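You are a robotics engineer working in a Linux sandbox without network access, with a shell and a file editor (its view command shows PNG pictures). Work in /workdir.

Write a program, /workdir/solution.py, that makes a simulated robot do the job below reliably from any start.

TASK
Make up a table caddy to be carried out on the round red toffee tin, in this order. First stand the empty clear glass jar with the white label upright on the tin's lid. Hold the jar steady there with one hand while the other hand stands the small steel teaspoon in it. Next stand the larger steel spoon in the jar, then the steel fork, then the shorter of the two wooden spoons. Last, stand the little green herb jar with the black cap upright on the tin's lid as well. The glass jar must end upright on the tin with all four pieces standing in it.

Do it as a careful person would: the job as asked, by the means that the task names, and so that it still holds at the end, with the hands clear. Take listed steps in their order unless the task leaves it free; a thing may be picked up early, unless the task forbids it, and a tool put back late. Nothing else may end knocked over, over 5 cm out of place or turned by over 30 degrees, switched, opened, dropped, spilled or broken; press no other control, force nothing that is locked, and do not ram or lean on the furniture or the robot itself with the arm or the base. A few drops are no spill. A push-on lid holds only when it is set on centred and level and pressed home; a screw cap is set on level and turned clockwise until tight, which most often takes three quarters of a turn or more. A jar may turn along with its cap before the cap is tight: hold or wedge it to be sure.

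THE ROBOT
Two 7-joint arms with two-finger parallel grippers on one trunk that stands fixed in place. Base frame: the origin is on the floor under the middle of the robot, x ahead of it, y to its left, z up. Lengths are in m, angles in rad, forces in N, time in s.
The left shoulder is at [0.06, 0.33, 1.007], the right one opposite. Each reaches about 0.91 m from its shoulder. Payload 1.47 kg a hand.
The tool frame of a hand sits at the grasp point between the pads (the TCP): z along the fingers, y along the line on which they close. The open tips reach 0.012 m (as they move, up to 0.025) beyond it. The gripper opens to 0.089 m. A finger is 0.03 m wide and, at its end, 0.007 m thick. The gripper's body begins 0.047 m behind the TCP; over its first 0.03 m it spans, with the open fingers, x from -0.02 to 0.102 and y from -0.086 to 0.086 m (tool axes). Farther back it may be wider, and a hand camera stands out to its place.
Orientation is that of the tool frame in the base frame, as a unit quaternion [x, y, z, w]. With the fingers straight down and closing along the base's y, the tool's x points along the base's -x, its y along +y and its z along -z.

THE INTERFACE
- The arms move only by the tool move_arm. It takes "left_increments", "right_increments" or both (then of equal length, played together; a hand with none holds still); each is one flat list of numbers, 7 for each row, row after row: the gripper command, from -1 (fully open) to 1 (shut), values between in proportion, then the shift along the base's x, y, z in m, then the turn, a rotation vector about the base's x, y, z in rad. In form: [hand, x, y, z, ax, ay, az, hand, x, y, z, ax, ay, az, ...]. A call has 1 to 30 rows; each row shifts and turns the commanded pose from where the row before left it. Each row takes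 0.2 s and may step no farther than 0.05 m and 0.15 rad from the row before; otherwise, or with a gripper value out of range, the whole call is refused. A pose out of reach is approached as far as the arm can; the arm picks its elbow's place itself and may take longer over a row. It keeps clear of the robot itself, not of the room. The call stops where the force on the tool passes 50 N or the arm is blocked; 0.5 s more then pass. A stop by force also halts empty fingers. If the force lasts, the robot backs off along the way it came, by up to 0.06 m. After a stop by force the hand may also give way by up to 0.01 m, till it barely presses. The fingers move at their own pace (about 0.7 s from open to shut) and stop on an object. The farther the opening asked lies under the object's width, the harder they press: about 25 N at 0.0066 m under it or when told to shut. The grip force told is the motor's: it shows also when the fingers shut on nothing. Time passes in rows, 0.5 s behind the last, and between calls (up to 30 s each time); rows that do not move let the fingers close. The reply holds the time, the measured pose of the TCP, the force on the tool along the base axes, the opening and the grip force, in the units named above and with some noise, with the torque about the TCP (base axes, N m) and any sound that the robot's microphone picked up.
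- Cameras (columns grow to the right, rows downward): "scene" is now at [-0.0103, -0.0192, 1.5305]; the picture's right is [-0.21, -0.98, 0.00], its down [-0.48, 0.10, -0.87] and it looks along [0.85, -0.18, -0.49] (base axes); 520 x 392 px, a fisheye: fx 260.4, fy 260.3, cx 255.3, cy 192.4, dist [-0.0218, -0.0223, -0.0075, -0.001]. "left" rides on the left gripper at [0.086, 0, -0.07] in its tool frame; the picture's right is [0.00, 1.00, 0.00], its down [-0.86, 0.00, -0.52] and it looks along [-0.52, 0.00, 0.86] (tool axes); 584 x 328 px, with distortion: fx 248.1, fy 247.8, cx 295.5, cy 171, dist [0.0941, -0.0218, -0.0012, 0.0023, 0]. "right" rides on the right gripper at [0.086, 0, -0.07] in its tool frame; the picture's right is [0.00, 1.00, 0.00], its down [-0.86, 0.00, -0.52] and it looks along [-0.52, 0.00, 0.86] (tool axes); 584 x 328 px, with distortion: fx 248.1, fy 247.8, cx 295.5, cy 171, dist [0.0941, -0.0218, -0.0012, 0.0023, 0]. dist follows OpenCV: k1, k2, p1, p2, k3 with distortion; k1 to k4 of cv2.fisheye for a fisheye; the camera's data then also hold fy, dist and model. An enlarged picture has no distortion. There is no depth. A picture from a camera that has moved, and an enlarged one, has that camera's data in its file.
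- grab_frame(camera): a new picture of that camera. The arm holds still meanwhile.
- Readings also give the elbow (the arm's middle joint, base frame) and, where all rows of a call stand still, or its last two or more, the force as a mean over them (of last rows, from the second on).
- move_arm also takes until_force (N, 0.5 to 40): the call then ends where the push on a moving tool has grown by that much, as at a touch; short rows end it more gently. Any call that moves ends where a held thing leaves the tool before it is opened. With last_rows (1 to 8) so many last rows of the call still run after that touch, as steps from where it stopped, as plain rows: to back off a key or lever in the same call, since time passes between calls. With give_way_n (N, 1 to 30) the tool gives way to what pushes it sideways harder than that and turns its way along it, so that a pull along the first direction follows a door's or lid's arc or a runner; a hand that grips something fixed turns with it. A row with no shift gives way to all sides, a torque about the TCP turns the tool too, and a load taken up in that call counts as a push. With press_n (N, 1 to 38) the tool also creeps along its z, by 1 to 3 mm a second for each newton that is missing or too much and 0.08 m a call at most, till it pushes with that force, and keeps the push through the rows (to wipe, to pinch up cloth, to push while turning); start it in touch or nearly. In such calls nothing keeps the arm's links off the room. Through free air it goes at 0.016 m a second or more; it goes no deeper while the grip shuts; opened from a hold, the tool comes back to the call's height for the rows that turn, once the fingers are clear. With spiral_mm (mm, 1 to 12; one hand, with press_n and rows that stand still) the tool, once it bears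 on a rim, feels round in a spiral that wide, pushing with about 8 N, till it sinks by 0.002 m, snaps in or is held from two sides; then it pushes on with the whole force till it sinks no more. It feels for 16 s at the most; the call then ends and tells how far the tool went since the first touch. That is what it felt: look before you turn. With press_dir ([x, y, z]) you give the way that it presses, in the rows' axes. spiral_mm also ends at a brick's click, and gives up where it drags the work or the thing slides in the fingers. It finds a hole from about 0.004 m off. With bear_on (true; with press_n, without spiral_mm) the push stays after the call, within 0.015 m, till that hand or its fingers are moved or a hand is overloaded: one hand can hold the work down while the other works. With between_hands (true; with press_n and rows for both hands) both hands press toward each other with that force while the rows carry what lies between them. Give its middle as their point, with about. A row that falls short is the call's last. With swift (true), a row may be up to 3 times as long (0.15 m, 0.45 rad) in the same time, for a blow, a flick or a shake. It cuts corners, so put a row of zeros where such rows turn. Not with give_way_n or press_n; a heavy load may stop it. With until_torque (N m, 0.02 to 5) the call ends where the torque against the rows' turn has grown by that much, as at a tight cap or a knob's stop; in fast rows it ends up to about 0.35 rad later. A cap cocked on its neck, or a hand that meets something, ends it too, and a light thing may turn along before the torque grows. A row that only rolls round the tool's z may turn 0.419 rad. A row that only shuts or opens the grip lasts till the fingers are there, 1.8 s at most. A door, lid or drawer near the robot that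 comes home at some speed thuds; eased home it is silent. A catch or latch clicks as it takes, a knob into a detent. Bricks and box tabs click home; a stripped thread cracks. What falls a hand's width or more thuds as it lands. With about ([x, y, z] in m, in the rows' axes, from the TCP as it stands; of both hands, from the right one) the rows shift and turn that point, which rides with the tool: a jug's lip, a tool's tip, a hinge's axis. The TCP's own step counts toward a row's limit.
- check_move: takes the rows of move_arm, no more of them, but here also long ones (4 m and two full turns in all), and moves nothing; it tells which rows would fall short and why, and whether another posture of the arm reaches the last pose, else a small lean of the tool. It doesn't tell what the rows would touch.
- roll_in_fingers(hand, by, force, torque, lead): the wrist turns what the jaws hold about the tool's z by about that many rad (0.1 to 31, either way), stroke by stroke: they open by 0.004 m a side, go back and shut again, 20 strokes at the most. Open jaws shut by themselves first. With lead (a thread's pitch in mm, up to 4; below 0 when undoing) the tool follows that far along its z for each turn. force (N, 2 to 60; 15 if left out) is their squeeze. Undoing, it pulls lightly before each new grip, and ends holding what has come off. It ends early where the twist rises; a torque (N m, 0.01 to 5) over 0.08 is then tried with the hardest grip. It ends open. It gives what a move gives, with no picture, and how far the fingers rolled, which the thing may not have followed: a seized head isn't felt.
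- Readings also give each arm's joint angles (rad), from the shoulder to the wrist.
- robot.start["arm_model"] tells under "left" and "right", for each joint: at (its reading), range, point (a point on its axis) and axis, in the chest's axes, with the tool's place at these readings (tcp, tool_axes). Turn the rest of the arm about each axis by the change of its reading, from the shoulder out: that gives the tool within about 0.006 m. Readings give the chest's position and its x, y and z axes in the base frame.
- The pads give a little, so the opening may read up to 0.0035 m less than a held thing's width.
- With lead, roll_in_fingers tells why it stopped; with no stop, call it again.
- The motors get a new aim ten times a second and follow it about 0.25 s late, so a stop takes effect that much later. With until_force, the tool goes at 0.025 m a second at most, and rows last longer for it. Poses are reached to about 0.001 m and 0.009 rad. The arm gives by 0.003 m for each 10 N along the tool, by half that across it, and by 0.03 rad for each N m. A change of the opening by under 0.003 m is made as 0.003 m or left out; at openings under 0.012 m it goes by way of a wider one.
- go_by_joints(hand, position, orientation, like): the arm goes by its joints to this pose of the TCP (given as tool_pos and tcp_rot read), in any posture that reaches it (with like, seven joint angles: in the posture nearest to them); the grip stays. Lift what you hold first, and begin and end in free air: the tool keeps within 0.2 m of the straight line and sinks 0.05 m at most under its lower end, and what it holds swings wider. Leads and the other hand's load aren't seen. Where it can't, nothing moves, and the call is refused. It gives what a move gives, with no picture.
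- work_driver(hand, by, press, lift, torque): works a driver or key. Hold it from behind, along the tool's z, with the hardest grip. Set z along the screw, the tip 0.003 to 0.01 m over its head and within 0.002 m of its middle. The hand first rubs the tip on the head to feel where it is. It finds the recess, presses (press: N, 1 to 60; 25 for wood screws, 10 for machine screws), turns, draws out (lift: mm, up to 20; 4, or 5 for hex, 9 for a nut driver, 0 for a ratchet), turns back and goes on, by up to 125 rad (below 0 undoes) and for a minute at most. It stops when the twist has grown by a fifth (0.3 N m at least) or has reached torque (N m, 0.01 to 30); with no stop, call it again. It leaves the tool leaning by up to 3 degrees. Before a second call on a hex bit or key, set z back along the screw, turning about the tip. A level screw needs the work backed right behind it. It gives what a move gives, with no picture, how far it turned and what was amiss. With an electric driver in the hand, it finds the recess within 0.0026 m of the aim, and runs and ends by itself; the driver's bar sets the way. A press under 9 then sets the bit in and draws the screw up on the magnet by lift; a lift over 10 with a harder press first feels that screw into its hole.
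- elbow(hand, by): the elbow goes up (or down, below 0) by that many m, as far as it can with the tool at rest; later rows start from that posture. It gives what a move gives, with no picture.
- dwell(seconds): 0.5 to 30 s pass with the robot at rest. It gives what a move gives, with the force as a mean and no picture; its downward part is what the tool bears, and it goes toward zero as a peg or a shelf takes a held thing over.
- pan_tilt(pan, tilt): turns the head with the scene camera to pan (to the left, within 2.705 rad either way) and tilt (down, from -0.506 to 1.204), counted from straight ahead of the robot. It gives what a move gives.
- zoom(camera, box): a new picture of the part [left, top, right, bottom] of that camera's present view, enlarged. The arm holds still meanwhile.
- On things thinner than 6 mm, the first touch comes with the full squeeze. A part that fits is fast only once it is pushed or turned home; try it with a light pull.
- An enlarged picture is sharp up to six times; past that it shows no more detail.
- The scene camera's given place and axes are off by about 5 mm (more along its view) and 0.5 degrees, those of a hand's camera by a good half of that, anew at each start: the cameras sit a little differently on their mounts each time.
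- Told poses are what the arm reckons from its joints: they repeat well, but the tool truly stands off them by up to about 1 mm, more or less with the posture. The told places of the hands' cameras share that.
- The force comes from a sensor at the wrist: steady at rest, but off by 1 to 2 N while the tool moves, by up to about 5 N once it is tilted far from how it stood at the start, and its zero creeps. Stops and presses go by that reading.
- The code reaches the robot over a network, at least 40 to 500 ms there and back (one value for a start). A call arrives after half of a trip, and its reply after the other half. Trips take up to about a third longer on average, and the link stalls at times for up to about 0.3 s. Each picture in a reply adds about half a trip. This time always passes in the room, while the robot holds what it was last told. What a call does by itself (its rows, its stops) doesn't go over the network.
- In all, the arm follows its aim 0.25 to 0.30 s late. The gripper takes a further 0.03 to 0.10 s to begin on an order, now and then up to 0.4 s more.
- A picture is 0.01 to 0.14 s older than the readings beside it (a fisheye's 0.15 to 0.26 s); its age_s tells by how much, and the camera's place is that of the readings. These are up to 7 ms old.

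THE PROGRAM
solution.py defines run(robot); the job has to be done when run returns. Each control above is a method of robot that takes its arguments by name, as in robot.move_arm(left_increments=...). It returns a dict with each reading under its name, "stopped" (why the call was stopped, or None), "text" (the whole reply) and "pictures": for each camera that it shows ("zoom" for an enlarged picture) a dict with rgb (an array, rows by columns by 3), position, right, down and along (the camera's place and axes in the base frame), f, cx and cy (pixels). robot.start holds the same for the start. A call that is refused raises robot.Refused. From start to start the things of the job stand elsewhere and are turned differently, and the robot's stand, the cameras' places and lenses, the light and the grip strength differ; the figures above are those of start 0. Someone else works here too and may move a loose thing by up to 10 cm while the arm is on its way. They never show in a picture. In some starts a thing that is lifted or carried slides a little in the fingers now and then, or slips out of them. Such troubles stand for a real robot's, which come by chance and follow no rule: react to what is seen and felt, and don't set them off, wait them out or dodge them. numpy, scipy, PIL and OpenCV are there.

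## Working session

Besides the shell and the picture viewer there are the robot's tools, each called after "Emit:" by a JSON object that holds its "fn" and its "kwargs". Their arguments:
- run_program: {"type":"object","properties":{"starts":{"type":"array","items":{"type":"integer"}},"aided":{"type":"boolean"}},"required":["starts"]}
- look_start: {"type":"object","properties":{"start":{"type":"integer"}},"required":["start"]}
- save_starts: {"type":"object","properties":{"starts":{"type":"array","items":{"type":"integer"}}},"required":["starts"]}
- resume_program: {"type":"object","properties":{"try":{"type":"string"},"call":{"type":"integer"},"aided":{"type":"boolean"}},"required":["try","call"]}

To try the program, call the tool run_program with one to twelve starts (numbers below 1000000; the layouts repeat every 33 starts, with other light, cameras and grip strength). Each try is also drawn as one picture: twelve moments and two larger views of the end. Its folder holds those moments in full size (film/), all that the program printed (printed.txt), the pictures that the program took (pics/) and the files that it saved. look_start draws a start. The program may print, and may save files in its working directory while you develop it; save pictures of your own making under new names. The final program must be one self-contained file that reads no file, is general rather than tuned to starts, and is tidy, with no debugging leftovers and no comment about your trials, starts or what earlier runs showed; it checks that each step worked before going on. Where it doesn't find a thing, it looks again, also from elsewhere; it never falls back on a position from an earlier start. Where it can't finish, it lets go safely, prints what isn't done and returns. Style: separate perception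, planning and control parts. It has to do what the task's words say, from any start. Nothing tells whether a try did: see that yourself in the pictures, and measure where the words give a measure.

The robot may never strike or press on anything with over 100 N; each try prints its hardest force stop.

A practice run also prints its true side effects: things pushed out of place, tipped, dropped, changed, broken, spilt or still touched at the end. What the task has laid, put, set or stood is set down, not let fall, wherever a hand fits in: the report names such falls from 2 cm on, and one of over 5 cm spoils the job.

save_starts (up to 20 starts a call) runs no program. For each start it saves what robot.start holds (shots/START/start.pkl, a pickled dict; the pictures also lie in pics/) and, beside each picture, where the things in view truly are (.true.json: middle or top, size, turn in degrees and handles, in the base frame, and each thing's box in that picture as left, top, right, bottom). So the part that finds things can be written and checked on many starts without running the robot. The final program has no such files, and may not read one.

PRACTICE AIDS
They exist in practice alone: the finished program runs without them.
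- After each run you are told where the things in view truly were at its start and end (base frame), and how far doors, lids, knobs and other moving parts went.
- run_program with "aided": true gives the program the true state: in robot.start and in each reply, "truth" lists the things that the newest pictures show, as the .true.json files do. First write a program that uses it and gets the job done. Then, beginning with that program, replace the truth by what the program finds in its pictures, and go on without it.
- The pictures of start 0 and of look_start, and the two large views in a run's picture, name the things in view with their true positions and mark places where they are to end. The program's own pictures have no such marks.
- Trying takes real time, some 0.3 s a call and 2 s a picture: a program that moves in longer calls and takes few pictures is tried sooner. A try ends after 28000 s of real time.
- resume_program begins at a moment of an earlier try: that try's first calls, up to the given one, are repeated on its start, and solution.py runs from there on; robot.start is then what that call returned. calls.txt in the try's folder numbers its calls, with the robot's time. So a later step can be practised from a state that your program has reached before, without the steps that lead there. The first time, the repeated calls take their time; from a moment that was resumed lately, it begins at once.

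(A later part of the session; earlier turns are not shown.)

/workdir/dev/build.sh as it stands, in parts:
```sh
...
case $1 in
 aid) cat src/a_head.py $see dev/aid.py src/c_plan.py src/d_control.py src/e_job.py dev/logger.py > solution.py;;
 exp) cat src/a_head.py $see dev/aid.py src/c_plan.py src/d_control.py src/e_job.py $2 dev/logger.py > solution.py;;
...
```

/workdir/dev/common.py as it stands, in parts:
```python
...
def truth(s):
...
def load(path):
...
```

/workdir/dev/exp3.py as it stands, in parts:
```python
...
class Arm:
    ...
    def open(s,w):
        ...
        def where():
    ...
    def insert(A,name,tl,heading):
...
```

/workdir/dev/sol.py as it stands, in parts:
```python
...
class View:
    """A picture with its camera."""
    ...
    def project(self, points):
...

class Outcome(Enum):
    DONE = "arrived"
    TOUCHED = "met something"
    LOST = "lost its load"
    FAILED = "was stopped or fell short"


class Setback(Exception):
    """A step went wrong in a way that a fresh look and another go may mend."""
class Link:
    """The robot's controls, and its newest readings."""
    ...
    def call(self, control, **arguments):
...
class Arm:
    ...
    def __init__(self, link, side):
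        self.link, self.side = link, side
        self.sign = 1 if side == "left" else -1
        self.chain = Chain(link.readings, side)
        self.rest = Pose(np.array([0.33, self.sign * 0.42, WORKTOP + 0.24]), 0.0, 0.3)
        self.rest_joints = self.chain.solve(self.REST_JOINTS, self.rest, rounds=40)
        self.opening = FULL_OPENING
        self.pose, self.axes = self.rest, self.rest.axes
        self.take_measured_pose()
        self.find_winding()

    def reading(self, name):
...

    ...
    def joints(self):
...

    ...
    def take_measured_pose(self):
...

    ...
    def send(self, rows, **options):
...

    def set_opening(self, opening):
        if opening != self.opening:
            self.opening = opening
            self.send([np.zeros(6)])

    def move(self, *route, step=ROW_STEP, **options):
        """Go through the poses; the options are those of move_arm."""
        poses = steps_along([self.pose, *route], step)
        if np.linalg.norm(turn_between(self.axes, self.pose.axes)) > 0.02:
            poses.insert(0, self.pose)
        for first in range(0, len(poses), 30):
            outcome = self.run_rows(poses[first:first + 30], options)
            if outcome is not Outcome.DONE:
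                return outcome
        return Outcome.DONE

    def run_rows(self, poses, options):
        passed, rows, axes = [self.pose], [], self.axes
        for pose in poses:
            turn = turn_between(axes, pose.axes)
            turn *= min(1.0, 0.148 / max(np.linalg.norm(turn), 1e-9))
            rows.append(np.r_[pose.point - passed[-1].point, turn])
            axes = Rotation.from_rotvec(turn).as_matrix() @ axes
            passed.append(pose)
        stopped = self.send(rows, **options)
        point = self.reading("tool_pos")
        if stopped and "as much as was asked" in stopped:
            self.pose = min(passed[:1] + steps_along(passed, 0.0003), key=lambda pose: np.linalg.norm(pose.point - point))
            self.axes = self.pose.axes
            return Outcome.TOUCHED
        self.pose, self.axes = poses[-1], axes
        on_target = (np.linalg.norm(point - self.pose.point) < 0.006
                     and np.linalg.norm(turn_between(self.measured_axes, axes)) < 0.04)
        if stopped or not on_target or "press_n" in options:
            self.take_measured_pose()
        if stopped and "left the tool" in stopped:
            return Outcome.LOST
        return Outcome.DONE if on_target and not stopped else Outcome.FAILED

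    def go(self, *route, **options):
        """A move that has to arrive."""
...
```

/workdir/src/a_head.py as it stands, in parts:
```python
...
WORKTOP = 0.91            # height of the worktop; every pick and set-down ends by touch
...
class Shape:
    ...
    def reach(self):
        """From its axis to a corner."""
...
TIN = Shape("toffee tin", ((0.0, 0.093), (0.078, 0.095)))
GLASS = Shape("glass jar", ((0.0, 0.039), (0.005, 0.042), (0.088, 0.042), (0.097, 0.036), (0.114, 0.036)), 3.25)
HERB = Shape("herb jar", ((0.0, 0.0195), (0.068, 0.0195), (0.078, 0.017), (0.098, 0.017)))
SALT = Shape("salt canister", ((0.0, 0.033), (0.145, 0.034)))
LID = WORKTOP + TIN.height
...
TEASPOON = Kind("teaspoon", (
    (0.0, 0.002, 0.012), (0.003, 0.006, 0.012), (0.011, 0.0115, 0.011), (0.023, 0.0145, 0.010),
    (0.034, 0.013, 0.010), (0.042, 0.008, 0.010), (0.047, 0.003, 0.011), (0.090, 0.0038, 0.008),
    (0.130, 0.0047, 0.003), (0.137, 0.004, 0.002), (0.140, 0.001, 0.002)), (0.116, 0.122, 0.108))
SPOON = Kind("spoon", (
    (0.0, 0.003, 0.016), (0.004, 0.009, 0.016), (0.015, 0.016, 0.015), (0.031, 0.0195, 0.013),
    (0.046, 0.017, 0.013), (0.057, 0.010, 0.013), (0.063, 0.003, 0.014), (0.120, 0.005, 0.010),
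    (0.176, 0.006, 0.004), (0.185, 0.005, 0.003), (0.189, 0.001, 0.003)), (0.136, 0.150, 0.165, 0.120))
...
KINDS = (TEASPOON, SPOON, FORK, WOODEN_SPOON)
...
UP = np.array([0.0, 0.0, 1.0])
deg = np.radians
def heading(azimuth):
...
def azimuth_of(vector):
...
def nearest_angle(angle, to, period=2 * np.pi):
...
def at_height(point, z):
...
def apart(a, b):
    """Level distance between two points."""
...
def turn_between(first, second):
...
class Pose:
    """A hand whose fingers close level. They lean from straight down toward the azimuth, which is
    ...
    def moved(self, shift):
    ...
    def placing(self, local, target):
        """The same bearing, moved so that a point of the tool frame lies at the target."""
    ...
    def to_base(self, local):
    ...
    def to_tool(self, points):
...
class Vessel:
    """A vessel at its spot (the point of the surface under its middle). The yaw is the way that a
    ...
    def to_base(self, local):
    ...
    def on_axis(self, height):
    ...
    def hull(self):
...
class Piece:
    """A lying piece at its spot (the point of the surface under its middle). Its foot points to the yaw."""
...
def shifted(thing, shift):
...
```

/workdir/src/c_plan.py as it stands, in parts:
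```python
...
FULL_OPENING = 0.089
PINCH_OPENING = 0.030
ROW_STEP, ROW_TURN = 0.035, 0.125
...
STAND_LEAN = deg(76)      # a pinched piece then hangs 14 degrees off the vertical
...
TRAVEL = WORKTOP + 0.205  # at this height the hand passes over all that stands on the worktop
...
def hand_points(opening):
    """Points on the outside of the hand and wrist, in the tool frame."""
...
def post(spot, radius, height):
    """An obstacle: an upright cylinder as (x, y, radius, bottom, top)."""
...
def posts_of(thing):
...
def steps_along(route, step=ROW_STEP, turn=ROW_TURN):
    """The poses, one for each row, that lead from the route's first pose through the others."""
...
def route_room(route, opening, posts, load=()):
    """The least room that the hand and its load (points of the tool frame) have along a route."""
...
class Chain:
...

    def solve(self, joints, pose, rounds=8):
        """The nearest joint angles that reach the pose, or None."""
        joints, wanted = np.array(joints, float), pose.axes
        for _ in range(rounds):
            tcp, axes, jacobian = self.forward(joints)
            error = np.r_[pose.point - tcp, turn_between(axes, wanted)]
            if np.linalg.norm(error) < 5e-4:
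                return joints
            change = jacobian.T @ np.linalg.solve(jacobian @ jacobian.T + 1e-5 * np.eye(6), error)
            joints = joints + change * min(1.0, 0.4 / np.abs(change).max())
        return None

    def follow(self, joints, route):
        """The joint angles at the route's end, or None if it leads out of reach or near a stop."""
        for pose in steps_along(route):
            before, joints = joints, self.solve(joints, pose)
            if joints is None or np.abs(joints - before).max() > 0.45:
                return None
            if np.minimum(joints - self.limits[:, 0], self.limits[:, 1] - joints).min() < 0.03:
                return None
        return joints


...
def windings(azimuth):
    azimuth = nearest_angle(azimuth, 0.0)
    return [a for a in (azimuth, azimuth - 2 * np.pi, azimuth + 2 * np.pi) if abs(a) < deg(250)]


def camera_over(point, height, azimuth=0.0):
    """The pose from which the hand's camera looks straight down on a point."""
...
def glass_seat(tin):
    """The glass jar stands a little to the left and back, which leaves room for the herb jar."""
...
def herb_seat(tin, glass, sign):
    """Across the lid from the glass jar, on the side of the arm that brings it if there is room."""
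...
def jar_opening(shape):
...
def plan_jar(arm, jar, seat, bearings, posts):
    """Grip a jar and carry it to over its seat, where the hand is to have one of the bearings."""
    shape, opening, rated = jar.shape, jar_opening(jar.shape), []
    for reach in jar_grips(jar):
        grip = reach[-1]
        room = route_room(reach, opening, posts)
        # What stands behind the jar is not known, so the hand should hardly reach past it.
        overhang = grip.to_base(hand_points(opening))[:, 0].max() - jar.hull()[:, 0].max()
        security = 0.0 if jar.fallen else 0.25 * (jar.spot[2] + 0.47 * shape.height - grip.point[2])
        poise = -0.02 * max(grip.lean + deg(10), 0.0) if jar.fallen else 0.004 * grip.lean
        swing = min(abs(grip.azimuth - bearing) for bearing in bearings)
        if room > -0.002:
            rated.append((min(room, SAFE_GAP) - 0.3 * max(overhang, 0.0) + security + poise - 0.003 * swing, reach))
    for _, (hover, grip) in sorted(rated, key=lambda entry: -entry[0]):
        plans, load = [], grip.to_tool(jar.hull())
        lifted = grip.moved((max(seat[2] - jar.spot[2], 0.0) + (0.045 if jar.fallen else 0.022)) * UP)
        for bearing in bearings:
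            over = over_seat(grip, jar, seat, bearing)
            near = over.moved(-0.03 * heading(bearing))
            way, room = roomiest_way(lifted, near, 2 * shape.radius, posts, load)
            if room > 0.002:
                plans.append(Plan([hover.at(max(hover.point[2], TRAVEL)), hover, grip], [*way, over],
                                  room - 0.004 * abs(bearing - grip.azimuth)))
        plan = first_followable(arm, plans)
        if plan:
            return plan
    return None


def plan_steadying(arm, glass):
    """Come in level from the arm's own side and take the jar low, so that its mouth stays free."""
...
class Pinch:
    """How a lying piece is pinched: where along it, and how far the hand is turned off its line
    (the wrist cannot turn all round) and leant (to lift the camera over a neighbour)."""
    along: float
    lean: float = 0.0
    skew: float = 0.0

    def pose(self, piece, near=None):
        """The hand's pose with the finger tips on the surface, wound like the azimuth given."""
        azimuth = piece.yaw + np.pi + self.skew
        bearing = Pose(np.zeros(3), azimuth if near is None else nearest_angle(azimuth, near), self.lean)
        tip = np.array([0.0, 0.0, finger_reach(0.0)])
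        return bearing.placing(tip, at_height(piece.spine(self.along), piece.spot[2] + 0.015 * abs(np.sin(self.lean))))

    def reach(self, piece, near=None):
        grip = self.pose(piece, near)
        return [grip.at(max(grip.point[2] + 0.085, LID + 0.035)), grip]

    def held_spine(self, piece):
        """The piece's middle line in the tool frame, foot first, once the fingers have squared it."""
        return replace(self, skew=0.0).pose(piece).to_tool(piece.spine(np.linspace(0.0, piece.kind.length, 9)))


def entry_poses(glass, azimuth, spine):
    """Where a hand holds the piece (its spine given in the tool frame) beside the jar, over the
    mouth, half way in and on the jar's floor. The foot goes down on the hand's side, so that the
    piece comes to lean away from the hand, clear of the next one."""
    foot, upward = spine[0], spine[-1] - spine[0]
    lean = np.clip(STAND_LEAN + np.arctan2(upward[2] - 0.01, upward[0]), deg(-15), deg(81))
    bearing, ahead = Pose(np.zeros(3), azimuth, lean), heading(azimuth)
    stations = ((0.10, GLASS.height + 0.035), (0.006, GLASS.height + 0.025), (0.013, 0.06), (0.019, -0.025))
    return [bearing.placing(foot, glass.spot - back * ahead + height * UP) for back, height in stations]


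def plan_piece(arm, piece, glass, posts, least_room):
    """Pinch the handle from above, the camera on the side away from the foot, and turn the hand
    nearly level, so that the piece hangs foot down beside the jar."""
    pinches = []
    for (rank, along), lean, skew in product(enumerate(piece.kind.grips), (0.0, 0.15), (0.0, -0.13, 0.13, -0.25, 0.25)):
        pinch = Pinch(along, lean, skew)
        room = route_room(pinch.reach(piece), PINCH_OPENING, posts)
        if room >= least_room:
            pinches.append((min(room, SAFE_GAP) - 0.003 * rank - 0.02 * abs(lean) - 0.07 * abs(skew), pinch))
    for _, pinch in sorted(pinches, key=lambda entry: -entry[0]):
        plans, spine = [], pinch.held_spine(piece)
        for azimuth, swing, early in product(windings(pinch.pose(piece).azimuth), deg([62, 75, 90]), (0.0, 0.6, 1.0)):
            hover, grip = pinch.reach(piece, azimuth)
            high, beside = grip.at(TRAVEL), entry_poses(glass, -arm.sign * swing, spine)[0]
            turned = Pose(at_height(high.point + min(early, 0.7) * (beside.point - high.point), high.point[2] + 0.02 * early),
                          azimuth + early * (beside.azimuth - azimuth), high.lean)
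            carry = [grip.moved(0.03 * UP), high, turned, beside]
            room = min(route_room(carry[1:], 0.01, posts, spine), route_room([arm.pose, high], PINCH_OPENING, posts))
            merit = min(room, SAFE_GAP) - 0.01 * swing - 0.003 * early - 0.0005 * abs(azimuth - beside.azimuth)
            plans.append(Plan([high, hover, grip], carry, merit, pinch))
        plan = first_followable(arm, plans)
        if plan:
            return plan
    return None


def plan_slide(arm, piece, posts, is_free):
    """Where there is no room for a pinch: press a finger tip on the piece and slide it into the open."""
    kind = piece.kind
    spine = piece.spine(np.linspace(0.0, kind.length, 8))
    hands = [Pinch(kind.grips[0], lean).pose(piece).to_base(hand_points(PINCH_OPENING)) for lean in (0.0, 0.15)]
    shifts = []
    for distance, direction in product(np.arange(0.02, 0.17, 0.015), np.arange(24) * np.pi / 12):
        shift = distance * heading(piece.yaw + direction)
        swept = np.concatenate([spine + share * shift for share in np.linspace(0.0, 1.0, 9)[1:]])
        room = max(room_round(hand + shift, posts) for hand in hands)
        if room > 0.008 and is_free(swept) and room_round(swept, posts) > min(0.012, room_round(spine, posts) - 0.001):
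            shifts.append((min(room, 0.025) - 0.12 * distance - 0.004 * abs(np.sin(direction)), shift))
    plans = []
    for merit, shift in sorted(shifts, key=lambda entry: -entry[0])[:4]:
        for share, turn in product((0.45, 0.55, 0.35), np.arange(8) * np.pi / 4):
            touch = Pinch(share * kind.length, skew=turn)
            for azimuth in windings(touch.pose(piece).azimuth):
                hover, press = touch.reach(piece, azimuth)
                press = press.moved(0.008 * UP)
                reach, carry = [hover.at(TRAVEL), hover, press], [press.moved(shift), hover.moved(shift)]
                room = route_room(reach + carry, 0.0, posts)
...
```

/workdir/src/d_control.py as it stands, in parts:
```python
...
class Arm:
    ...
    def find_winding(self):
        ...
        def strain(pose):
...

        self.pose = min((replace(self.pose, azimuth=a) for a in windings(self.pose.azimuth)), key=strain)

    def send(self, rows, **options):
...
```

```bash
cd /workdir; python3 - <<'E'
p='src/c_plan.py'; s=open(p).read()
a=s.index("def entry_poses"); b=s.index("def plan_piece")
s=s[:a]+'''def hanging(spine, azimuth, foot):
    """The pose in which a piece (its spine given in the tool frame) hangs with its foot there."""
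    upward = spine[-1] - spine[0]
    lean = np.clip(STAND_LEAN + np.arctan2(upward[2] - 0.01, upward[0]), deg(-15), deg(81))
    return Pose(np.zeros(3), azimuth, lean).placing(spine[0], foot)


def showing_poses(glass, azimuth, spine):
    """Two poses, beside the jar and over it, that show the piece to the head from two sides."""
    over, side = glass.spot + (GLASS.height + 0.042) * UP, np.sign(azimuth)
    return [hanging(spine, azimuth + side * deg(42), over - 0.11 * heading(side * deg(80))), hanging(spine, azimuth, over)]


def entry_poses(glass, azimuth, spine, aside=0.0):
    """The way down into the jar. The foot goes down on the hand's side, so that the piece comes
    to lean away from the hand, clear of the next one."""
    axis = glass.spot + aside * heading(azimuth + np.pi / 2)
    return [hanging(spine, azimuth, axis - back * heading(azimuth) + height * UP)
            for back, height in ((0.004, GLASS.height + 0.022), (0.013, 0.06), (0.019, 0.0), (0.019, -0.025))]


'''+s[b:]
s=s.replace("""    for _, pinch in sorted(pinches, key=lambda entry: -entry[0]):""","""    for _, pinch in sorted(pinches, key=lambda entry: -entry[0])[:12]:""")
s=s.replace("deg([62, 75, 90]), (0.0, 0.6, 1.0)):","deg([62, 72]), (0.0, 0.6, 1.0)):")
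s=s.replace("""            high, beside = grip.at(TRAVEL), entry_poses(glass, -arm.sign * swing, spine)[0]
""","""            high, (beside, over) = grip.at(TRAVEL), showing_poses(glass, -arm.sign * swing, spine)
""")
s=s.replace("""            carry = [grip.moved(0.03 * UP), high, turned, beside]
            room = min(route_room(carry[1:], 0.01, posts, spine)""","""            carry = [high, turned, beside, over]
            room = min(route_room(carry[:-1], 0.01, posts, spine)""")
s=s.replace("""    \"\"\"The way to a grip (its last pose is the grip itself) and the way on with the load.\"\"\"""","""    \"\"\"The way to a grip (high over it, hovering, the grip itself) and the way on with the load.\"\"\"""")
s=s.replace("(0.0, -0.13, 0.13, -0.25, 0.25)","(0.0, -0.06, 0.06, -0.13, 0.13, -0.25, 0.25)").replace("0.07 * abs(skew)","0.12 * abs(skew)")
open(p,'w').write(s)

p='src/d_control.py'; s=open(p).read()
s=s.replace("""        self.opening = FULL_OPENING
        self.pose, self.axes""","""        self.opening = FULL_OPENING
        self.trail = []           # the poses passed since it took its load; empty without a load
        self.way_out = None       # the shift that gets it out of a tight place
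        self.pose, self.axes""")
a=s.index("    def set_opening"); 
s=s[:a]+'''    def set_opening(self, opening):
        if opening != self.opening:
            self.opening, self.trail = opening, []
            self.send([np.zeros(6)])

    def move(self, *route, step=ROW_STEP, **options):
        """Go through the poses; the options are those of move_arm."""
        poses = steps_along([self.pose, *route], step)
        if np.linalg.norm(turn_between(self.axes, self.pose.axes)) > 0.02:
            poses.insert(0, self.pose)
        for first in range(0, len(poses), 30):
            outcome = self.run_rows(poses[first:first + 30], options)
            if outcome is not Outcome.DONE:
                return outcome
        return Outcome.DONE

    def run_rows(self, poses, options):
        passed, rows, axes = [self.pose], [], self.axes
        for pose in poses:
            turn = turn_between(axes, pose.axes)
            turn *= min(1.0, 0.148 / max(np.linalg.norm(turn), 1e-9))
            rows.append(np.r_[pose.point - passed[-1].point, turn])
            axes = Rotation.from_rotvec(turn).as_matrix() @ axes
            passed.append(pose)
        stopped = self.send(rows, **options) or ""
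        point = self.reading("tool_pos")
        self.pose, self.axes, outcome = poses[-1], axes, Outcome.DONE
        if stopped:
            self.pose = min(passed[:1] + steps_along(passed, 0.0003, 0.005), key=self.miss)
            self.axes = self.pose.axes
            outcome = Outcome.TOUCHED if "as much as was asked" in stopped else Outcome.FAILED
        elif np.linalg.norm(point - self.pose.point) > 0.006 or self.miss(self.pose) > 0.012:
            outcome = Outcome.FAILED
        if outcome is Outcome.FAILED or "press_n" in options:
            self.take_measured_pose()
        if self.trail and ("left the tool" in stopped or self.gap < EMPTY_GAP):
            self.trail, outcome = [], Outcome.LOST
        elif self.trail:
            self.trail += [*passed[1:int(np.argmin([self.miss(pose) for pose in passed]))], self.pose]
        return outcome

    def miss(self, pose):
        """How far the hand is from a pose; a turn counts as at a hand's breadth from the TCP."""
        return float(np.linalg.norm(pose.point - self.reading("tool_pos"))
                     + 0.1 * np.linalg.norm(self.measured_axes - pose.axes))

    def go(self, *route, **options):
        """A move that has to arrive."""
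        outcome = self.move(*route, **options)
        if outcome is not Outcome.DONE:
            raise Setback(f"the {self.side} hand {outcome.value}")

    def creep(self, *route):
        """A slow move among things that has to arrive without a touch."""
        self.go(*route, step=0.02, until_force=5.0)

    def feel(self, *route, force=3.0):
        """A slow move that ends at the first touch; tells whether there was one."""
        outcome = self.move(*route, step=0.02, until_force=force)
        if outcome in (Outcome.LOST, Outcome.FAILED):
            raise Setback(f"the {self.side} hand {outcome.value}")
        return outcome is Outcome.TOUCHED

    def take(self, least, most, what):
        """Shut the fingers on a thing of a known width."""
        opening = self.opening
        self.set_opening(0.0)
        if not least <= self.gap <= most:
            self.set_opening(opening)
            raise Setback(f"the fingers did not close on the {what}")
        self.trail = [self.pose]

    def let_go(self):
        self.set_opening(min(self.gap + 0.018, FULL_OPENING))

    def put_back(self):
        """Take the load back the way it came and set it down by touch."""
        start, way = self.trail[0], self.trail[:0:-1]
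        if any(pose.point[2] > start.point[2] + 0.003 for pose in way):
            self.way_out = None
            self.move(*(pose.at(max(pose.point[2], start.point[2] + 0.022)) for pose in way), step=0.02)
        if self.trail and len(way):
            self.move(self.pose.at(min(self.pose.point[2], start.point[2]) - 0.01), step=0.02, until_force=5.0)
        self.let_go()

    def park(self):
        """Put down any load, rise clear of the things and take up the rest posture."""
        if self.trail:
            self.put_back()
        if self.way_out is not None:
            self.move(self.pose.moved(self.way_out), step=0.012)
            self.way_out = None
        if self.miss(self.rest) > 0.012:
            if self.pose.point[2] < TRAVEL - 0.005:
                self.move(self.pose.at(TRAVEL), step=0.02)
            self.move(*plan_return(self))
        if self.miss(self.rest) > 0.012 or np.abs(self.joints - self.rest_joints).max() > 0.45:
            self.link.call("go_by_joints", hand=self.side, position=self.rest.point.tolist(),
                           orientation=Rotation.from_matrix(self.rest.axes).as_quat().tolist(),
                           like=self.rest_joints.tolist())
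            self.pose = self.rest
            self.take_measured_pose()
'''
s=s.replace('''class Outcome(Enum):''','''EMPTY_GAP = 0.0015        # fingers that read less than this hold nothing


class Outcome(Enum):''').replace("====\n\n\nEMPTY","====\n\nEMPTY")
open(p,'w').write(s)
open('src/c_plan.py','a').write('''

def plan_return(arm):
    """The way from free air to the rest pose: outward first, and round the wrist's dead centre."""
    pose, rest = arm.pose, arm.rest
    out = replace(pose, point=rest.point + [0.07, -arm.sign * 0.08, 0.03])
    halfway = replace(pose, point=(pose.point + out.point) / 2)
    ways = [[halfway, rest], [halfway, replace(out, lean=rest.lean), rest]]
    return next((way for way in ways if arm.chain.follow(arm.joints, [pose, *way]) is not None), [out])
''')
E
cat > src/e_job.py <<'E'


# ======================================================================================
# The job
# ======================================================================================

STEPS = (GLASS, *KINDS, HERB)
SETBACKS_A_STEP = 8


class Caddy:
    """Each round looks at the worktop afresh and takes the first step that is not done."""

    def __init__(self, robot):
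        self.link = Link(robot)
        self.left, self.right = Arm(self.link, "left"), Arm(self.link, "right")
        self.sight = Sight(self.link)
        self.things = {}          # where each thing was last seen, by its shape or kind
        self.done = []
        self.setbacks = dict.fromkeys(STEPS, 0)

    # ---------------------------------------------------------------- looking

    def posts(self, without=None):
        """All known things but one, as obstacles."""
        posts = [entry for what, thing in self.things.items() if what is not without for entry in posts_of(thing)]
        if SPOON in self.done:
            posts.append(post(self.things[GLASS].on_axis(GLASS.height), 0.045, 0.055))
        return posts

    def arm_for(self, thing):
        """The arm on the thing's side of the tin, and the other one."""
        on_left = thing.spot[1] > self.things[TIN].spot[1] + 0.04
        return (self.left, self.right) if on_left else (self.right, self.left)

    def survey(self):
        known = self.things
        self.things = self.sight.survey([what for what in STEPS if what not in self.done or what in (GLASS, HERB)])
        for what in (TIN, GLASS):
            if what in known and what in self.things and agree(known[what], self.things[what], 0.008):
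                self.things[what] = known[what]

    def look_closely(self, arm, what):
        """Bring the thing's place up to date with the hand's camera; tells how far it was off."""
        before = self.things[what]
        seen = self.sight.close_look(arm, before)
        if seen is None:
            raise Setback(f"the {what.name} is not where it was seen")
        self.things[what] = seen
        return seen.spot - before.spot

    def look_down_on(self, arm, what, height=0.2):
        thing = self.things[what]
        arm.set_opening(FULL_OPENING)
        arm.go(camera_over(thing.spot, max(thing.hull()[:, 2].max() + height, 1.27) - thing.spot[2],
                           nearest_angle(0.0, arm.pose.azimuth)))
        self.look_closely(arm, what)

    # ---------------------------------------------------------------- the jars

    def lift_jar(self, arm, shape, seat, bearings):
        """Grip the jar and bring it to over its seat."""
        self.look_down_on(arm, shape)
        jar = self.things[shape]
        plan = plan_jar(arm, jar, seat, bearings, self.posts(shape))
        if plan is None:
            raise Setback(f"there is no way to the {shape.name}")
        high, hover, grip = plan.reach
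        arm.set_opening(jar_opening(shape))
        arm.go(high, hover, step=0.02)
        shift = self.look_closely(arm, shape)
        arm.creep(hover.moved(shift), grip.moved(shift))
        arm.take(2 * shape.radius - 0.005, 2 * shape.radius + 0.004, shape.name)
        arm.go(arm.pose.moved(0.015 * UP), plan.carry[0].moved(shift), *plan.carry[1:-2], step=0.022)
        arm.way_out = -0.07 * heading(plan.carry[-1].azimuth) if shape is HERB else None
        arm.go(*plan.carry[-2:], step=0.022)

    def set_down_jar(self, arm, shape):
        tin = self.sight.check(self.things[TIN])
        if tin is None:
            raise Setback("the tin is not where it was seen")
        if not arm.feel(arm.pose.moved(-0.034 * UP), force=4.0):
            raise Setback(f"the {shape.name} did not meet the lid")
        arm.let_go()

    def stand_glass(self):
        arm, _ = self.arm_for(self.things[GLASS])
        self.look_down_on(arm, TIN, 0.28)
        seat = glass_seat(self.things[TIN])
        self.lift_jar(arm, GLASS, seat, -arm.sign * deg([0, 12, 24, 85, 100]))
        self.set_down_jar(arm, GLASS)
        self.things[GLASS] = Vessel(GLASS, seat, arm.pose.azimuth)
        arm.go(arm.pose.at(LID + GLASS.height + 0.05), step=0.015)
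        self.look_down_on(arm, GLASS)
        if apart(self.things[GLASS].spot, seat) > 0.012:
            raise Setback("the glass jar does not stand at its seat")

    def stand_herb(self):
        arm, _ = self.arm_for(self.things[HERB])
        glass = self.things[GLASS]
        seat = herb_seat(self.things[TIN], glass, arm.sign)
        self.lift_jar(arm, HERB, seat, azimuth_of(glass.spot - seat) + deg([0, 15, -15]))
        self.set_down_jar(arm, HERB)

    # ---------------------------------------------------------------- the cutlery

    def steady_glass(self, arm):
        plan = plan_steadying(arm, self.things[GLASS])
        if plan is None:
            raise Setback("there is no way to steady the glass jar")
        high, back, grip = plan.reach
        arm.set_opening(FULL_OPENING)
        arm.go(high, back)
        shift = self.look_closely(arm, GLASS)
        arm.way_out = -0.09 * heading(grip.azimuth)
        arm.creep(back.moved(shift), grip.moved(shift))
        arm.take(2 * GLASS.radius - 0.005, 2 * GLASS.radius + 0.004, GLASS.name)

    def hover_over(self, arm, kind, plan):
        """Go to over the piece, look at it once more, and give the hover and grip poses for it."""
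        arm.set_opening(PINCH_OPENING)
        arm.go(plan.reach[0])
        arm.creep(plan.reach[1])
        self.look_closely(arm, kind)
        return plan.pinch.reach(self.things[kind], arm.pose.azimuth)

    def slide_into_the_open(self, arm, kind):
        plan = plan_slide(arm, self.things[kind], self.posts(kind), self.sight.is_free)
        if plan is None:
            raise Setback(f"there is no room at the {kind.name}")
        hover, press = self.hover_over(arm, kind, plan)
        arm.set_opening(0.0)
        if not arm.feel(hover, press.moved(-0.004 * UP)) or arm.pose.point[2] > press.point[2] + 0.022:
            raise Setback(f"the finger did not come down on the {kind.name}")
        shift = plan.carry[0].point - plan.reach[-1].point
        arm.move(arm.pose.moved(shift), step=0.008, press_n=4.0)
        arm.park()
        self.survey()

    def pick_up_piece(self, arm, kind, plan):
        hover, grip = self.hover_over(arm, kind, plan)
        if not arm.feel(hover, grip.moved(-0.006 * UP)) or arm.pose.point[2] > grip.point[2] + 0.005:
            raise Setback(f"the fingers did not get down beside the {kind.name}")
        arm.take(EMPTY_GAP, 0.016, kind.name)
        arm.go(arm.pose.moved(0.015 * UP), arm.pose.at(TRAVEL), step=0.02)
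        return plan.pinch.held_spine(self.things[kind])

    def measure_held_piece(self, arm, kind, spine, way):
        """Show the piece to the head from two sides, to learn how it now sits in the fingers."""
        glass, looks = self.things[GLASS], []
        for route in (way[:-1], way[-1:]):
            arm.go(*route)
            looks.append((self.sight.close_up(glass.on_axis(0.2) + [0.0, arm.sign * 0.04, 0.0], 0.17), arm.pose))
        return self.sight.held_spine(kind, spine, looks)

    def stand_piece(self, kind):
        arm, other = self.arm_for(self.things[kind])
        plan = plan_piece(arm, self.things[kind], self.things[GLASS], self.posts(kind), 0.005)
        if plan is None:
            self.slide_into_the_open(arm, kind)
            plan = plan_piece(arm, self.things[kind], self.things[GLASS], self.posts(kind), 0.001)
        if plan is None:
            raise Setback(f"there is no way to the {kind.name}")
        if kind is TEASPOON:
            self.steady_glass(other)
        spine = self.pick_up_piece(arm, kind, plan)
        spine = self.measure_held_piece(arm, kind, spine, plan.carry[1:])
        entry = entry_poses(self.things[GLASS], arm.pose.azimuth, spine)
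        arm.go(entry[0], step=0.015)
        arm.way_out = -0.05 * heading(arm.pose.azimuth) + 0.02 * UP
        arm.feel(*entry[1:])
        if arm.pose.to_base(spine[0])[2] > LID + 0.03:
            raise Setback(f"the {kind.name} did not go down to the jar's floor")
        arm.let_go()
        arm.park()

    # ---------------------------------------------------------------- the whole

    def take_step(self, step):
        missing = [what for what in (TIN, GLASS, step) if what not in self.things]
        if missing:
            raise Setback(f"the {missing[0].name} is not to be seen")
        if step is GLASS:
            self.stand_glass()
        elif step is HERB:
            self.stand_herb()
        else:
            self.stand_piece(step)

    def clear_hands(self):
        for arm in sorted((self.left, self.right), key=lambda arm: len(arm.trail) == 1):
            arm.park()

    def make(self):
        self.sight.turn_head()
        while True:
            self.clear_hands()
            self.survey()
            step = next((step for step in STEPS if step not in self.done), None)
            if step is None or self.setbacks[step] >= SETBACKS_A_STEP:
                return
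            try:
                self.take_step(step)
                self.done.append(step)
            except Setback as setback:
                print(f"{step.name}: {setback}")
                self.setbacks[step] += 1


def run(robot):
    Caddy(robot).make()
E
cat >> src/a_head.py <<'E'

def agree(first, second, within):
    """Whether two sightings of a vessel show it in the same place and stance."""
    return first.fallen == second.fallen and np.linalg.norm(first.spot - second.spot) < within
E
cat > dev/aid.py <<'E'


class Sight:
    NAMES={TIN:'tin of toffees',GLASS:'glass jar',HERB:'spice jar',SALT:'salt canister',**{k:k.name for k in KINDS}}
    def __init__(s,link): s.link=link; s.T={}; s.note(link.readings); s.head=None
    def note(s,r):
        for t in r.get('truth',[]):
            if 'centre' in t: s.T[t['name']]=t
    def turn_head(s):
        s.link.call('pan_tilt',pan=0.0,tilt=0.8); s.head=View(s.link.call('grab_frame',camera='scene')['pictures']['scene'])
    def close_up(s,point,half):
        uv=s.head.project(point); h=half/np.linalg.norm(point-s.head.place)*s.head.focal[0]
        s.note(s.link.call('zoom',camera='scene',box=[int(v) for v in (*(uv-h),*(uv+h))]))
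    def hand_view(s,arm): s.note(s.link.call('grab_frame',camera=arm.side))
    def get(s,w):
        t=s.T.get(s.NAMES[w])
        if not t: return None
        spot=at_height(t['centre'],WORKTOP if t['foot_top_z'][0]<0.96 else LID); yaw=deg(t['yaw'])
        if isinstance(w,Kind): return Piece(w,spot,yaw+(np.pi/2 if w.wooden else 0))
        if t.get('tilt',0)>60:
            top=s.T.get('glass jar top')
            return Vessel(w,spot,azimuth_of(np.array(t['centre'])-top['centre']) if w is GLASS else yaw,True)
        return Vessel(w,spot,yaw)
    def survey(s,wanted):
        s.close_up(np.array([0.56,-0.15,WORKTOP+0.03]),0.27); s.close_up(np.array([0.5,0.25,WORKTOP]),0.27)
        return {w:s.get(w) for w in (TIN,SALT,*wanted) if s.get(w)}
    def close_look(s,arm,thing):
        s.hand_view(arm); t=s.get(thing.kind if isinstance(thing,Piece) else thing.shape)
        return t if np.linalg.norm(t.spot-thing.spot)<0.02 else None
    def check(s,tin):
        s.close_up(tin.spot+0.1*UP,0.17); t=s.get(TIN); return t if agree(t,tin,0.008) else None
    def held_spine(s,kind,spine,looks):
        t=s.T[kind.name]; print('held',kind.name,(1e3*(looks[-1][1].to_tool(np.array(t['centre']))-spine[4])).round(0),t.get('tilt'),t['foot_top_z'],'foot expected %.3f'%looks[-1][1].to_base(spine[0])[2]); return spine
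    def is_free(s,P):
        o=np.array(s.T['salt canister']['centre'] if 'salt canister' in s.T else s.T['salt lid']['centre'])[:2]-[0.678,-0.062]; x,y=(P[:,:2]-o).T
        return bool(np.all((x>0.37)&(y>-0.215)&(y<0.45)&(x<np.where(y<-0.12,0.76,0.57))))
E
cat > dev/fake.py <<'E'
"""kinematic stand-in for the robot: checks planning on all layouts offline"""
import sys,time
from common import *
import sol
from sol import *
class Fake:
    class Refused(Exception): pass
    def __init__(s,n):
        s.start=start(n); s.T=truth(n)
        salt=np.array(s.T['short wooden spoon']['centre'])-[0.39,0.2,0.916]; s.off=salt
        s.T['salt canister']={'name':'salt canister','centre':(np.array([0.678,-0.062,0.981])+salt).tolist(),'yaw':0,'foot_top_z':[0.91,1.05]}
        s.start['truth']=list(s.T.values())
def setup(n):
    F=Fake(n); c=Caddy(F); S=c.sight
    for a in (c.left,c.right): a.pose=a.rest; c.link.readings[a.side+'_joint angles']=a.rest_joints
    c.things={w:S.get(w) for w in (TIN,SALT,*STEPS)}; return F,c,S
def at(c,a,pose):
    q=a.chain.follow(a.rest_joints,[a.rest,pose]); a.pose=pose; c.link.readings[a.side+'_joint angles']=q
D=np.degrees
def plans(n):
    F,c,S=setup(n); T=c.things; out=[]; R=c.right
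    o=F.off; pot=[post(np.array([0.85,-0.175,0.91])+o,0.058,0.18),post(np.array([0.745,-0.047,0.91])+o,0.04,0.128)]+[post(np.array([0.81,-0.146,0.91])+o+t*heading(deg(-114)),0.008,0.3) for t in np.linspace(-0.034,0.034,7)]
    seat=glass_seat(T[TIN]); t0=time.time(); at(c,R,camera_over(T[GLASS].spot,0.36))
    p=plan_jar(R,T[GLASS],seat,deg([0,12,24,85,100]),c.posts(GLASS))
    if p: g=p.reach[-1]; out.append('gl %.0f>%.0f l%.0f h%.0f r%.0f pot%.0f v%d'%(D(g.azimuth),D(p.carry[-1].azimuth),D(g.lean),(g.point[2]-0.91)*1e3,1e3*route_room(p.reach,FULL_OPENING,c.posts(GLASS)),1e3*route_room(p.reach+p.carry,FULL_OPENING,pot),len(p.carry)))
    else: out.append('glass NONE')
    T[GLASS]=Vessel(GLASS,seat,p.carry[-1].azimuth if p else 0); at(c,R,R.rest)
    if not plan_steadying(c.left,T[GLASS]): out.append('NOHOLD')
    for k in KINDS:
        pc=T[k]; a=c.arm_for(pc)[0]; p=plan_piece(a,pc,T[GLASS],c.posts(k),0.005); txt=k.name[:2]
        if p is None:
            sl=plan_slide(a,pc,c.posts(k),S.is_free)
            if sl:
                sh=sl.carry[0].point-sl.reach[-1].point; pc=T[k]=shifted(pc,sh); txt+='>%.0f,%.0f'%(sh[0]*1e3,sh[1]*1e3); p=plan_piece(a,pc,T[GLASS],c.posts(k),0.001)
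            else: txt+=' NOSLIDE'
        out.append(txt+(' NONE' if p is None else '%s%s m%.0f'%(' sk%.2f'%p.pinch.skew if p.pinch.skew else '',' L' if p.pinch.lean else '',p.merit*1e3+12)))
        del T[k]; c.done.append(k)
    at(c,R,camera_over(T[HERB].spot,0.36)); seat=herb_seat(T[TIN],T[GLASS],-1)
    p=plan_jar(R,T[HERB],seat,azimuth_of(T[GLASS].spot-seat)+deg([0,15,-15]),c.posts(HERB))
    out.append('he '+('NONE' if p is None else '%.0f>%.0f l%.0f h%.0f m%.0f'%(D(p.reach[-1].azimuth),D(p.carry[-1].azimuth),D(p.carry[-1].lean),(p.reach[-1].point[2]-0.91)*1e3,p.merit*1e3)))
    print(n,'|'.join(out),'%.0fs'%(time.time()-t0))
if __name__=='__main__':
    for n in (map(int,sys.argv[1:]) if sys.argv[1:] else range(33)): plans(n)
E
dev/build.sh aid; cd dev; (python3 fake.py 0 1 2 4 5 8 9 10 > /tmp/f1.txt 2>&1 & python3 fake.py 12 13 15 19 20 26 29 32 > /tmp/f2.txt 2>&1; wait); cat /tmp/f1.txt /tmp/f2.txt
```

```text
0 gl 6>12 l50 h78 r22 pot51 v4|te>63,-17 NONE|sp m11|fo m6|sh m-8|he 1>50 l50 h46 m9 8s
1 gl 82>85 l72 h57 r74 pot4 v4|te>77,-21 m-5|sp m12|fo m11|sh m11|he -10>50 l62 h46 m8 2s
2 gl 71>85 l72 h57 r37 pot52 v3|te>80,0 m-5|sp m11|fo m11|sh m11|he -0>50 l50 h46 m9 2s
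4 gl 21>24 l50 h78 r35 pot62 v4|te sk-0.13 L m13|sp m11|fo m11|sh m11|he 1>50 l62 h46 m9 2s
5 gl 67>85 l72 h57 r38 pot60 v3|te>56,-33 m4|sp m11|fo m11|sh m11|he -10>50 l62 h46 m8 2s
8 gl 40>24 l62 h71 r52 pot64 v3|te>63,-17 m4|sp m11|fo m6|sh m13|he 6>50 l50 h46 m9 2s
9 gl 13>12 l62 h71 r22 pot62 v4|te>121,-32 m4|sp m11|fo m11|sh m13|he -12>50 l50 h46 m8 3s
10 gl 81>85 l72 h57 r37 pot48 v4|te>63,-17 m4|sp m11|fo m11|sh m11|he -7>50 l50 h46 m8 2s
12 gl 83>85 l72 h57 r51 pot31 v4|te>63,-17 m-5|sp m11|fo m11|sh m11|he -6>50 l72 h46 m8 3s
13 gl 88>85 l72 h57 r57 pot22 v4|te>63,-17 m-5|sp m11|fo m11|sh m11|he -3>50 l72 h46 m8 2s
15 gl 10>12 l50 h78 r17 pot42 v4|te m10|sp L m13|fo m11|sh m11|he 2>50 l62 h46 m9 1s
19 gl 17>12 l72 h57 r20 pot47 v4|te>63,-17 m-5|sp m11|fo m6|sh m-8|he -9>50 l72 h46 m8 2s
20 gl 73>85 l72 h57 r50 pot34 v4|te>80,0 m-5|sp m11|fo m11|sh m11|he 3>50 l50 h46 m9 2s
26 gl 87>85 l72 h57 r47 pot22 v4|te m8|sp m11|fo m11|sh m11|he 65>65 l72 h46 m12 1s
29 gl 87>85 l72 h57 r61 pot36 v4|te>136,34 L m13|sp m11|fo m11|sh m13|he -4>50 l72 h46 m8 2s
32 gl 41>85 l72 h57 r40 pot67 v3|te>80,0 m-5|sp m12|fo m6|sh m-8|he -5>50 l72 h46 m8 2s
```

```bash
cd /workdir; python3 - <<'E'
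p='src/c_plan.py'; s=open(p).read()
s=s.replace("""        # What stands behind the jar is not known, so the hand should hardly reach past it.
        overhang = grip.to_base(hand_points(opening))[:, 0].max() - jar.hull()[:, 0].max()
""","""        # What stands at the back of the worktop is not known, so the hand should hardly reach past the jar there.
        overhang = grip.to_base(hand_points(opening))[:, 0].max() - max(jar.hull()[:, 0].max(), seat[0] + 0.12)
""")
open(p,'w').write(s)
E
dev/build.sh aid; cd dev; python3 fake.py 0 1 2 12 | cut -d'|' -f2,6; cat > dbg1.py <<'E'
from fake import *
F,c,S=setup(0); T=c.things; a=c.right; T[GLASS]=Vessel(GLASS,glass_seat(T[TIN]),0); pc=shifted(T[TEASPOON],np.array([0.063,-0.017,0]))
for sk in (0,-0.06,-0.13,-0.25):
    P=Pinch(0.116,0,sk); h,g=P.reach(pc,3.0); sp=P.held_spine(pc); b,o=showing_poses(T[GLASS],deg(62),sp)
    for early in (0,0.6,1):
        high=g.at(TRAVEL); t=Pose(at_height(high.point+min(early,0.7)*(b.point-high.point),high.point[2]+0.02*early),g.azimuth+early*(b.azimuth-g.azimuth),0)
        route=[a.pose,high,g,high,t,b,o]; q=a.joints
        for i in range(6):
            q0=q; q=a.chain.follow(q,route[i:i+2])
            if q is None: break
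        print(sk,early,i,q is None,q0.round(2))
E
python3 dbg1.py
```

```text
te>63,-17 NONE|he 81>80 l72 h46 m12 8s
te>77,-21 m-5|he 70>65 l72 h46 m12 2s
te>80,0 m-5|he 80>80 l72 h46 m12 2s
te>63,-17 m-5|he 74>80 l72 h46 m12 2s
0 0 0 True [-0.04 -0.88 -0.19  2.28 -0.09  1.43 -0.19]
0 0.6 0 True [-0.04 -0.88 -0.19  2.28 -0.09  1.43 -0.19]
0 1 0 True [-0.04 -0.88 -0.19  2.28 -0.09  1.43 -0.19]
-0.06 0 1 True [ 0.56  0.29 -0.52  1.28  0.15  1.6  -3.02]
-0.06 0.6 1 True [ 0.56  0.29 -0.52  1.28  0.15  1.6  -3.02]
-0.06 1 1 True [ 0.56  0.29 -0.52  1.28  0.15  1.6  -3.02]
-0.13 0 4 True [ 0.55  0.29 -0.51  1.28  0.14  1.6  -2.95]
-0.13 0.6 5 False [ 0.29  0.19 -0.5   1.49  1.35  1.99 -1.78]
-0.13 1 5 False [ 0.37  0.2  -0.6   1.49  1.37  2.01 -1.78]
-0.25 0 4 True [ 0.54  0.29 -0.5   1.28  0.14  1.6  -2.83]
-0.25 0.6 5 False [ 0.27  0.19 -0.49  1.49  1.35  1.99 -1.78]
-0.25 1 5 False [ 0.35  0.2  -0.58  1.49  1.37  2.01 -1.78]
```

```bash
cd /workdir; cat > dev/xa.py <<'E'

def run(robot):
    c=Caddy(robot); a=c.right
    for az in (170,180,188,196,204,212):
        P=Pose(np.array([0.59,-0.26,1.11]),deg(az),0.0); o=a.move(P); print(az,o.name,a.joints.round(2),'%.1f'%np.degrees(a.pose.azimuth),(1e3*(a.reading('tool_pos')-P.point)).round(1))
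    o=a.move(Pose(np.array([0.59,-0.26,1.11]),deg(185),0.0));o=a.move(a.pose.at(0.97)); print(o.name,a.joints.round(2))
    o=a.move(a.pose.at(1.11),Pose(np.array([0.5,-0.26,1.15]),deg(100),1.3)); print(o.name,a.joints.round(2))
    a.park(); print(a.joints.round(2))
E
dev/build.sh exp dev/xa.py
```

```text
(no output)
```

Emit:
{"fn": "resume_program", "kwargs": {"try": "007_start11", "call": 44}}

```text
start 11: the program ran to its end; ended at 133 s after 11 calls; force stops 0; side effects: glass jar is still touched; picture: runs/009_start11/film.png
truly, at the start (base frame, m): glass jar middle [0.694, -0.234, 0.967], turned 119.0 degrees; tin of toffees middle [0.507, -0.106, 0.949], turned -179.0 degrees; teaspoon middle [0.53, -0.23, 0.917], turned 0.0 degrees; glass jar top [0.694, -0.234, 0.914], turned 119.0 degrees; spoon middle [0.455, 0.14, 0.919], turned -90.0 degrees; fork middle [0.52, 0.15, 0.921], turned -90.0 degrees; short wooden spoon middle [0.39, 0.15, 0.916], turned 0.0 degrees; spice jar middle [0.383, -0.249, 0.959], turned 101.0 degrees; blender plug middle [0.612, 0.057, 0.927], turned -58.0 degrees; scouring sponge middle [0.58, 0.31, 0.924]; salt lid middle [0.678, -0.112, 1.048], turned -142.0 degrees; tomato middle [0.654, 0.274, 0.954], turned 110.0 degrees; lime middle [0.696, 0.212, 0.96], turned -89.0 degrees; apricot middle [0.643, 0.316, 0.949], turned -90.0 degrees; courgette middle [0.731, 0.132, 0.95], turned -90.0 degrees; salt canister middle [0.678, -0.112, 0.981], turned -142.0 degrees
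truly, at the end (base frame, m): glass jar middle [0.518, -0.078, 1.045], turned 91.0 degrees; tin of toffees middle [0.507, -0.106, 0.949], turned -179.0 degrees; teaspoon middle [0.634, -0.255, 0.917], turned 2.0 degrees; glass jar top [0.518, -0.078, 0.992], turned 91.0 degrees; spoon middle [0.455, 0.14, 0.919], turned -90.0 degrees; fork middle [0.52, 0.15, 0.921], turned -90.0 degrees; short wooden spoon middle [0.39, 0.15, 0.916], turned 0.0 degrees; spice jar middle [0.383, -0.249, 0.959], turned 101.0 degrees; salt lid middle [0.678, -0.112, 1.048], turned -142.0 degrees; salt canister middle [0.678, -0.112, 0.981], turned -142.0 degrees; blender plug middle [0.612, 0.057, 0.927], turned -58.0 degrees; icing sugar tub middle [0.745, -0.097, 0.974], turned -120.0 degrees; slotted wooden block middle [0.746, 0.005, 1.008], turned -90.0 degrees; utensil drawer middle [0.561, -0.045, 0.775], slid to 0.0 (shut 0.0, open 0.37); courgette middle [0.731, 0.132, 0.95], turned -90.0 degrees; flat grater middle [0.81, -0.196, 1.061], turned -114.0 degrees
truly, parts that move: cutlery drawer slides from 0 (shut) to 370 (open) mm: 0 at the start, 0 to 0 on the way, 0 at the end; front left ring knob turns from 0 (shut) to 180 (open) degrees: 0 at the start, 0 to 0 on the way, 0 at the end; front right ring knob turns from 0 (shut) to 180 (open) degrees: 0 at the start, 0 to 0 on the way, 0 at the end; rear left ring knob turns from 0 (shut) to 180 (open) degrees: 0 at the start, 0 to 0 on the way, 0 at the end; rear right ring knob turns from 0 (shut) to 180 (open) degrees: 0 at the start, 0 to 0 on the way, 0 at the end; utensil drawer slides from 0 (shut) to 370 (open) mm: 0 at the start, 0 to 0 on the way, 0 at the end
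170 DONE [ 0.35  0.23 -0.26  1.34  0.05  1.58 -2.88] 170.0 [-0.3 -0.5  0.8]
180 DONE [ 0.34  0.23 -0.24  1.35  0.05  1.57 -3.05] 180.0 [-0.4 -0.8  0.7]
188 DONE [-0.37  0.26  0.62  1.36 -0.15  1.57 -3.06] 188.0 [-0.7 -0.5  1.1]
196 DONE [-0.72  0.4   1.14  1.34 -0.37  1.62 -3.05] 196.0 [-0.6 -0.4  1.4]
204 DONE [-0.82  0.59  1.45  1.32 -0.6   1.71 -3.06] 204.0 [-0.2 -0.9  1.3]
212 DONE [-0.81  0.83  1.71  1.3  -0.87  1.86 -3.06] 212.0 [-0.4 -0.9  0.7]
DONE [-0.97  0.89  1.59  1.7  -0.9   1.51 -2.52]
DONE [-1.52  1.    1.74  1.83  0.32  1.4  -1.53]
[-0.04 -0.88 -0.19  2.28 -0.09  1.43 -0.2 ]
```

```bash
cd /workdir; python3 - <<'E'
p='src/c_plan.py'; s=open(p).read()
s=s.replace("""    def solve(self, joints, pose, rounds=8):""","""    def solve(self, joints, pose, rounds=12):""")
s=s.replace("""            change = jacobian.T @ np.linalg.solve(jacobian @ jacobian.T + 1e-5 * np.eye(6), error)
            joints = joints + change * min(1.0, 0.4 / np.abs(change).max())
""","""            for _ in range(2):
                change = jacobian.T @ np.linalg.solve(jacobian @ jacobian.T + 1e-5 * np.eye(6), error)
                at_stop = np.where(change > 0, joints >= self.limits[:, 1], joints <= self.limits[:, 0])
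                if not at_stop.any():
                    break
                jacobian = jacobian * ~at_stop
            joints = np.clip(joints + change * min(1.0, 0.4 / np.abs(change).max()), *self.limits.T)
""")
s=s.replace("""        \"\"\"The joint angles at the route's end, or None if it leads out of reach or near a stop.\"\"\"""","""        \"\"\"The joint angles at the route's end, or None if it leads out of reach or spins a joint.\"\"\"""")
s=s.replace("""            if joints is None or np.abs(joints - before).max() > 0.45:
                return None
            if np.minimum(joints - self.limits[:, 0], self.limits[:, 1] - joints).min() < 0.03:
                return None
""","""            if joints is None or (np.abs(joints - before) > [1.0, 1.0, 1.0, 0.45, 0.45, 0.45, 0.45]).any():
                return None
""")
s=s.replace("if abs(a) < deg(250)]","if abs(a) < deg(197)]")
s=s.replace("""    \"\"\"How a lying piece is pinched: where along it, and how far the hand is turned off its line
    (the wrist cannot turn all round) and leant (to lift the camera over a neighbour).\"\"\"""","""    \"\"\"How the finger tips meet a lying piece: where along it, how far the hand leans (which lifts
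    its camera over a neighbour) and how far it is turned off the piece's line.\"\"\"""")
s=s.replace("skew: float","turn: float").replace("self.skew","self.turn").replace("skew=turn","turn=turn")
s=s.replace("""foot first, once the fingers have squared it.\"\"\"
        return replace(self, skew=0.0).pose(piece)""","""foot first.\"\"\"
        return self.pose(piece)""")
s=s.replace("""    for (rank, along), lean, skew in product(enumerate(piece.kind.grips), (0.0, 0.15), (0.0, -0.06, 0.06, -0.13, 0.13, -0.25, 0.25)):
        pinch = Pinch(along, lean, skew)""","""    for (rank, along), lean in product(enumerate(piece.kind.grips), (0.0, 0.15)):
        pinch = Pinch(along, lean)""").replace(" - 0.12 * abs(skew)","").replace("[:12]:",":")
open(p,'w').write(s)
p='src/d_control.py'; s=open(p).read()
s=s.replace("""        self.pose = min((replace(self.pose, azimuth=a) for a in windings(self.pose.azimuth)), key=strain)
""","""        turned = [replace(self.pose, azimuth=self.pose.azimuth + turns * 2 * np.pi) for turns in (0, -1, 1)]
        self.pose = min(turned, key=strain)
""")
open(p,'w').write(s)
E
grep -n skew src/*.py; dev/build.sh aid; cd dev; (python3 fake.py $(seq 0 16) > /tmp/f1.txt 2>&1 & python3 fake.py $(seq 17 32) > /tmp/f2.txt 2>&1; wait); cat /tmp/f1.txt /tmp/f2.txt | cut -d'|' -f1,2,6 | grep -v "m1[0-9]|"; grep -c NO /tmp/f1.txt /tmp/f2.txt; python3 - <<'E'
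from fake import *
print([(int(np.degrees(c.left.pose.azimuth)),int(np.degrees(c.right.pose.azimuth)),len(plan_return(c.left)),len(plan_return(c.right))) for c in (Caddy(Fake(n)) for n in range(0,36,3))])
E
```

```text
Traceback (most recent call last):
  File "/workdir/dev/fake.py", line 43, in <module>
    for n in (map(int,sys.argv[1:]) if sys.argv[1:] else range(33)): plans(n)
                                                                     ~~~~~^^^
  File "/workdir/dev/fake.py", line 36, in plans
    out.append(txt+(' NONE' if p is None else '%s%s m%.0f'%(' sk%.2f'%p.pinch.skew if p.pinch.skew else '',' L' if p.pinch.lean else '',p.merit*1e3+12)))
                                                                                      ^^^^^^^^^^^^
AttributeError: 'Pinch' object has no attribute 'skew'
Traceback (most recent call last):
  File "/workdir/dev/fake.py", line 43, in <module>
    for n in (map(int,sys.argv[1:]) if sys.argv[1:] else range(33)): plans(n)
                                                                     ~~~~~^^^
  File "/workdir/dev/fake.py", line 36, in plans
    out.append(txt+(' NONE' if p is None else '%s%s m%.0f'%(' sk%.2f'%p.pinch.skew if p.pinch.skew else '',' L' if p.pinch.lean else '',p.merit*1e3+12)))
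                                                                                      ^^^^^^^^^^^^
AttributeError: 'Pinch' object has no attribute 'skew'
/tmp/f1.txt:1
/tmp/f2.txt:1
[(-180, 180, 2, 2), (-180, 180, 2, 2), (-180, 180, 2, 2), (-180, 179, 2, 2), (-180, 180, 2, 2), (-180, 180, 2, 2), (-179, 180, 2, 2), (-180, 180, 2, 2), (-180, 180, 2, 2), (-180, 180, 2, 2), (-180, 180, 2, 2), (-180, 180, 2, 2)]
```

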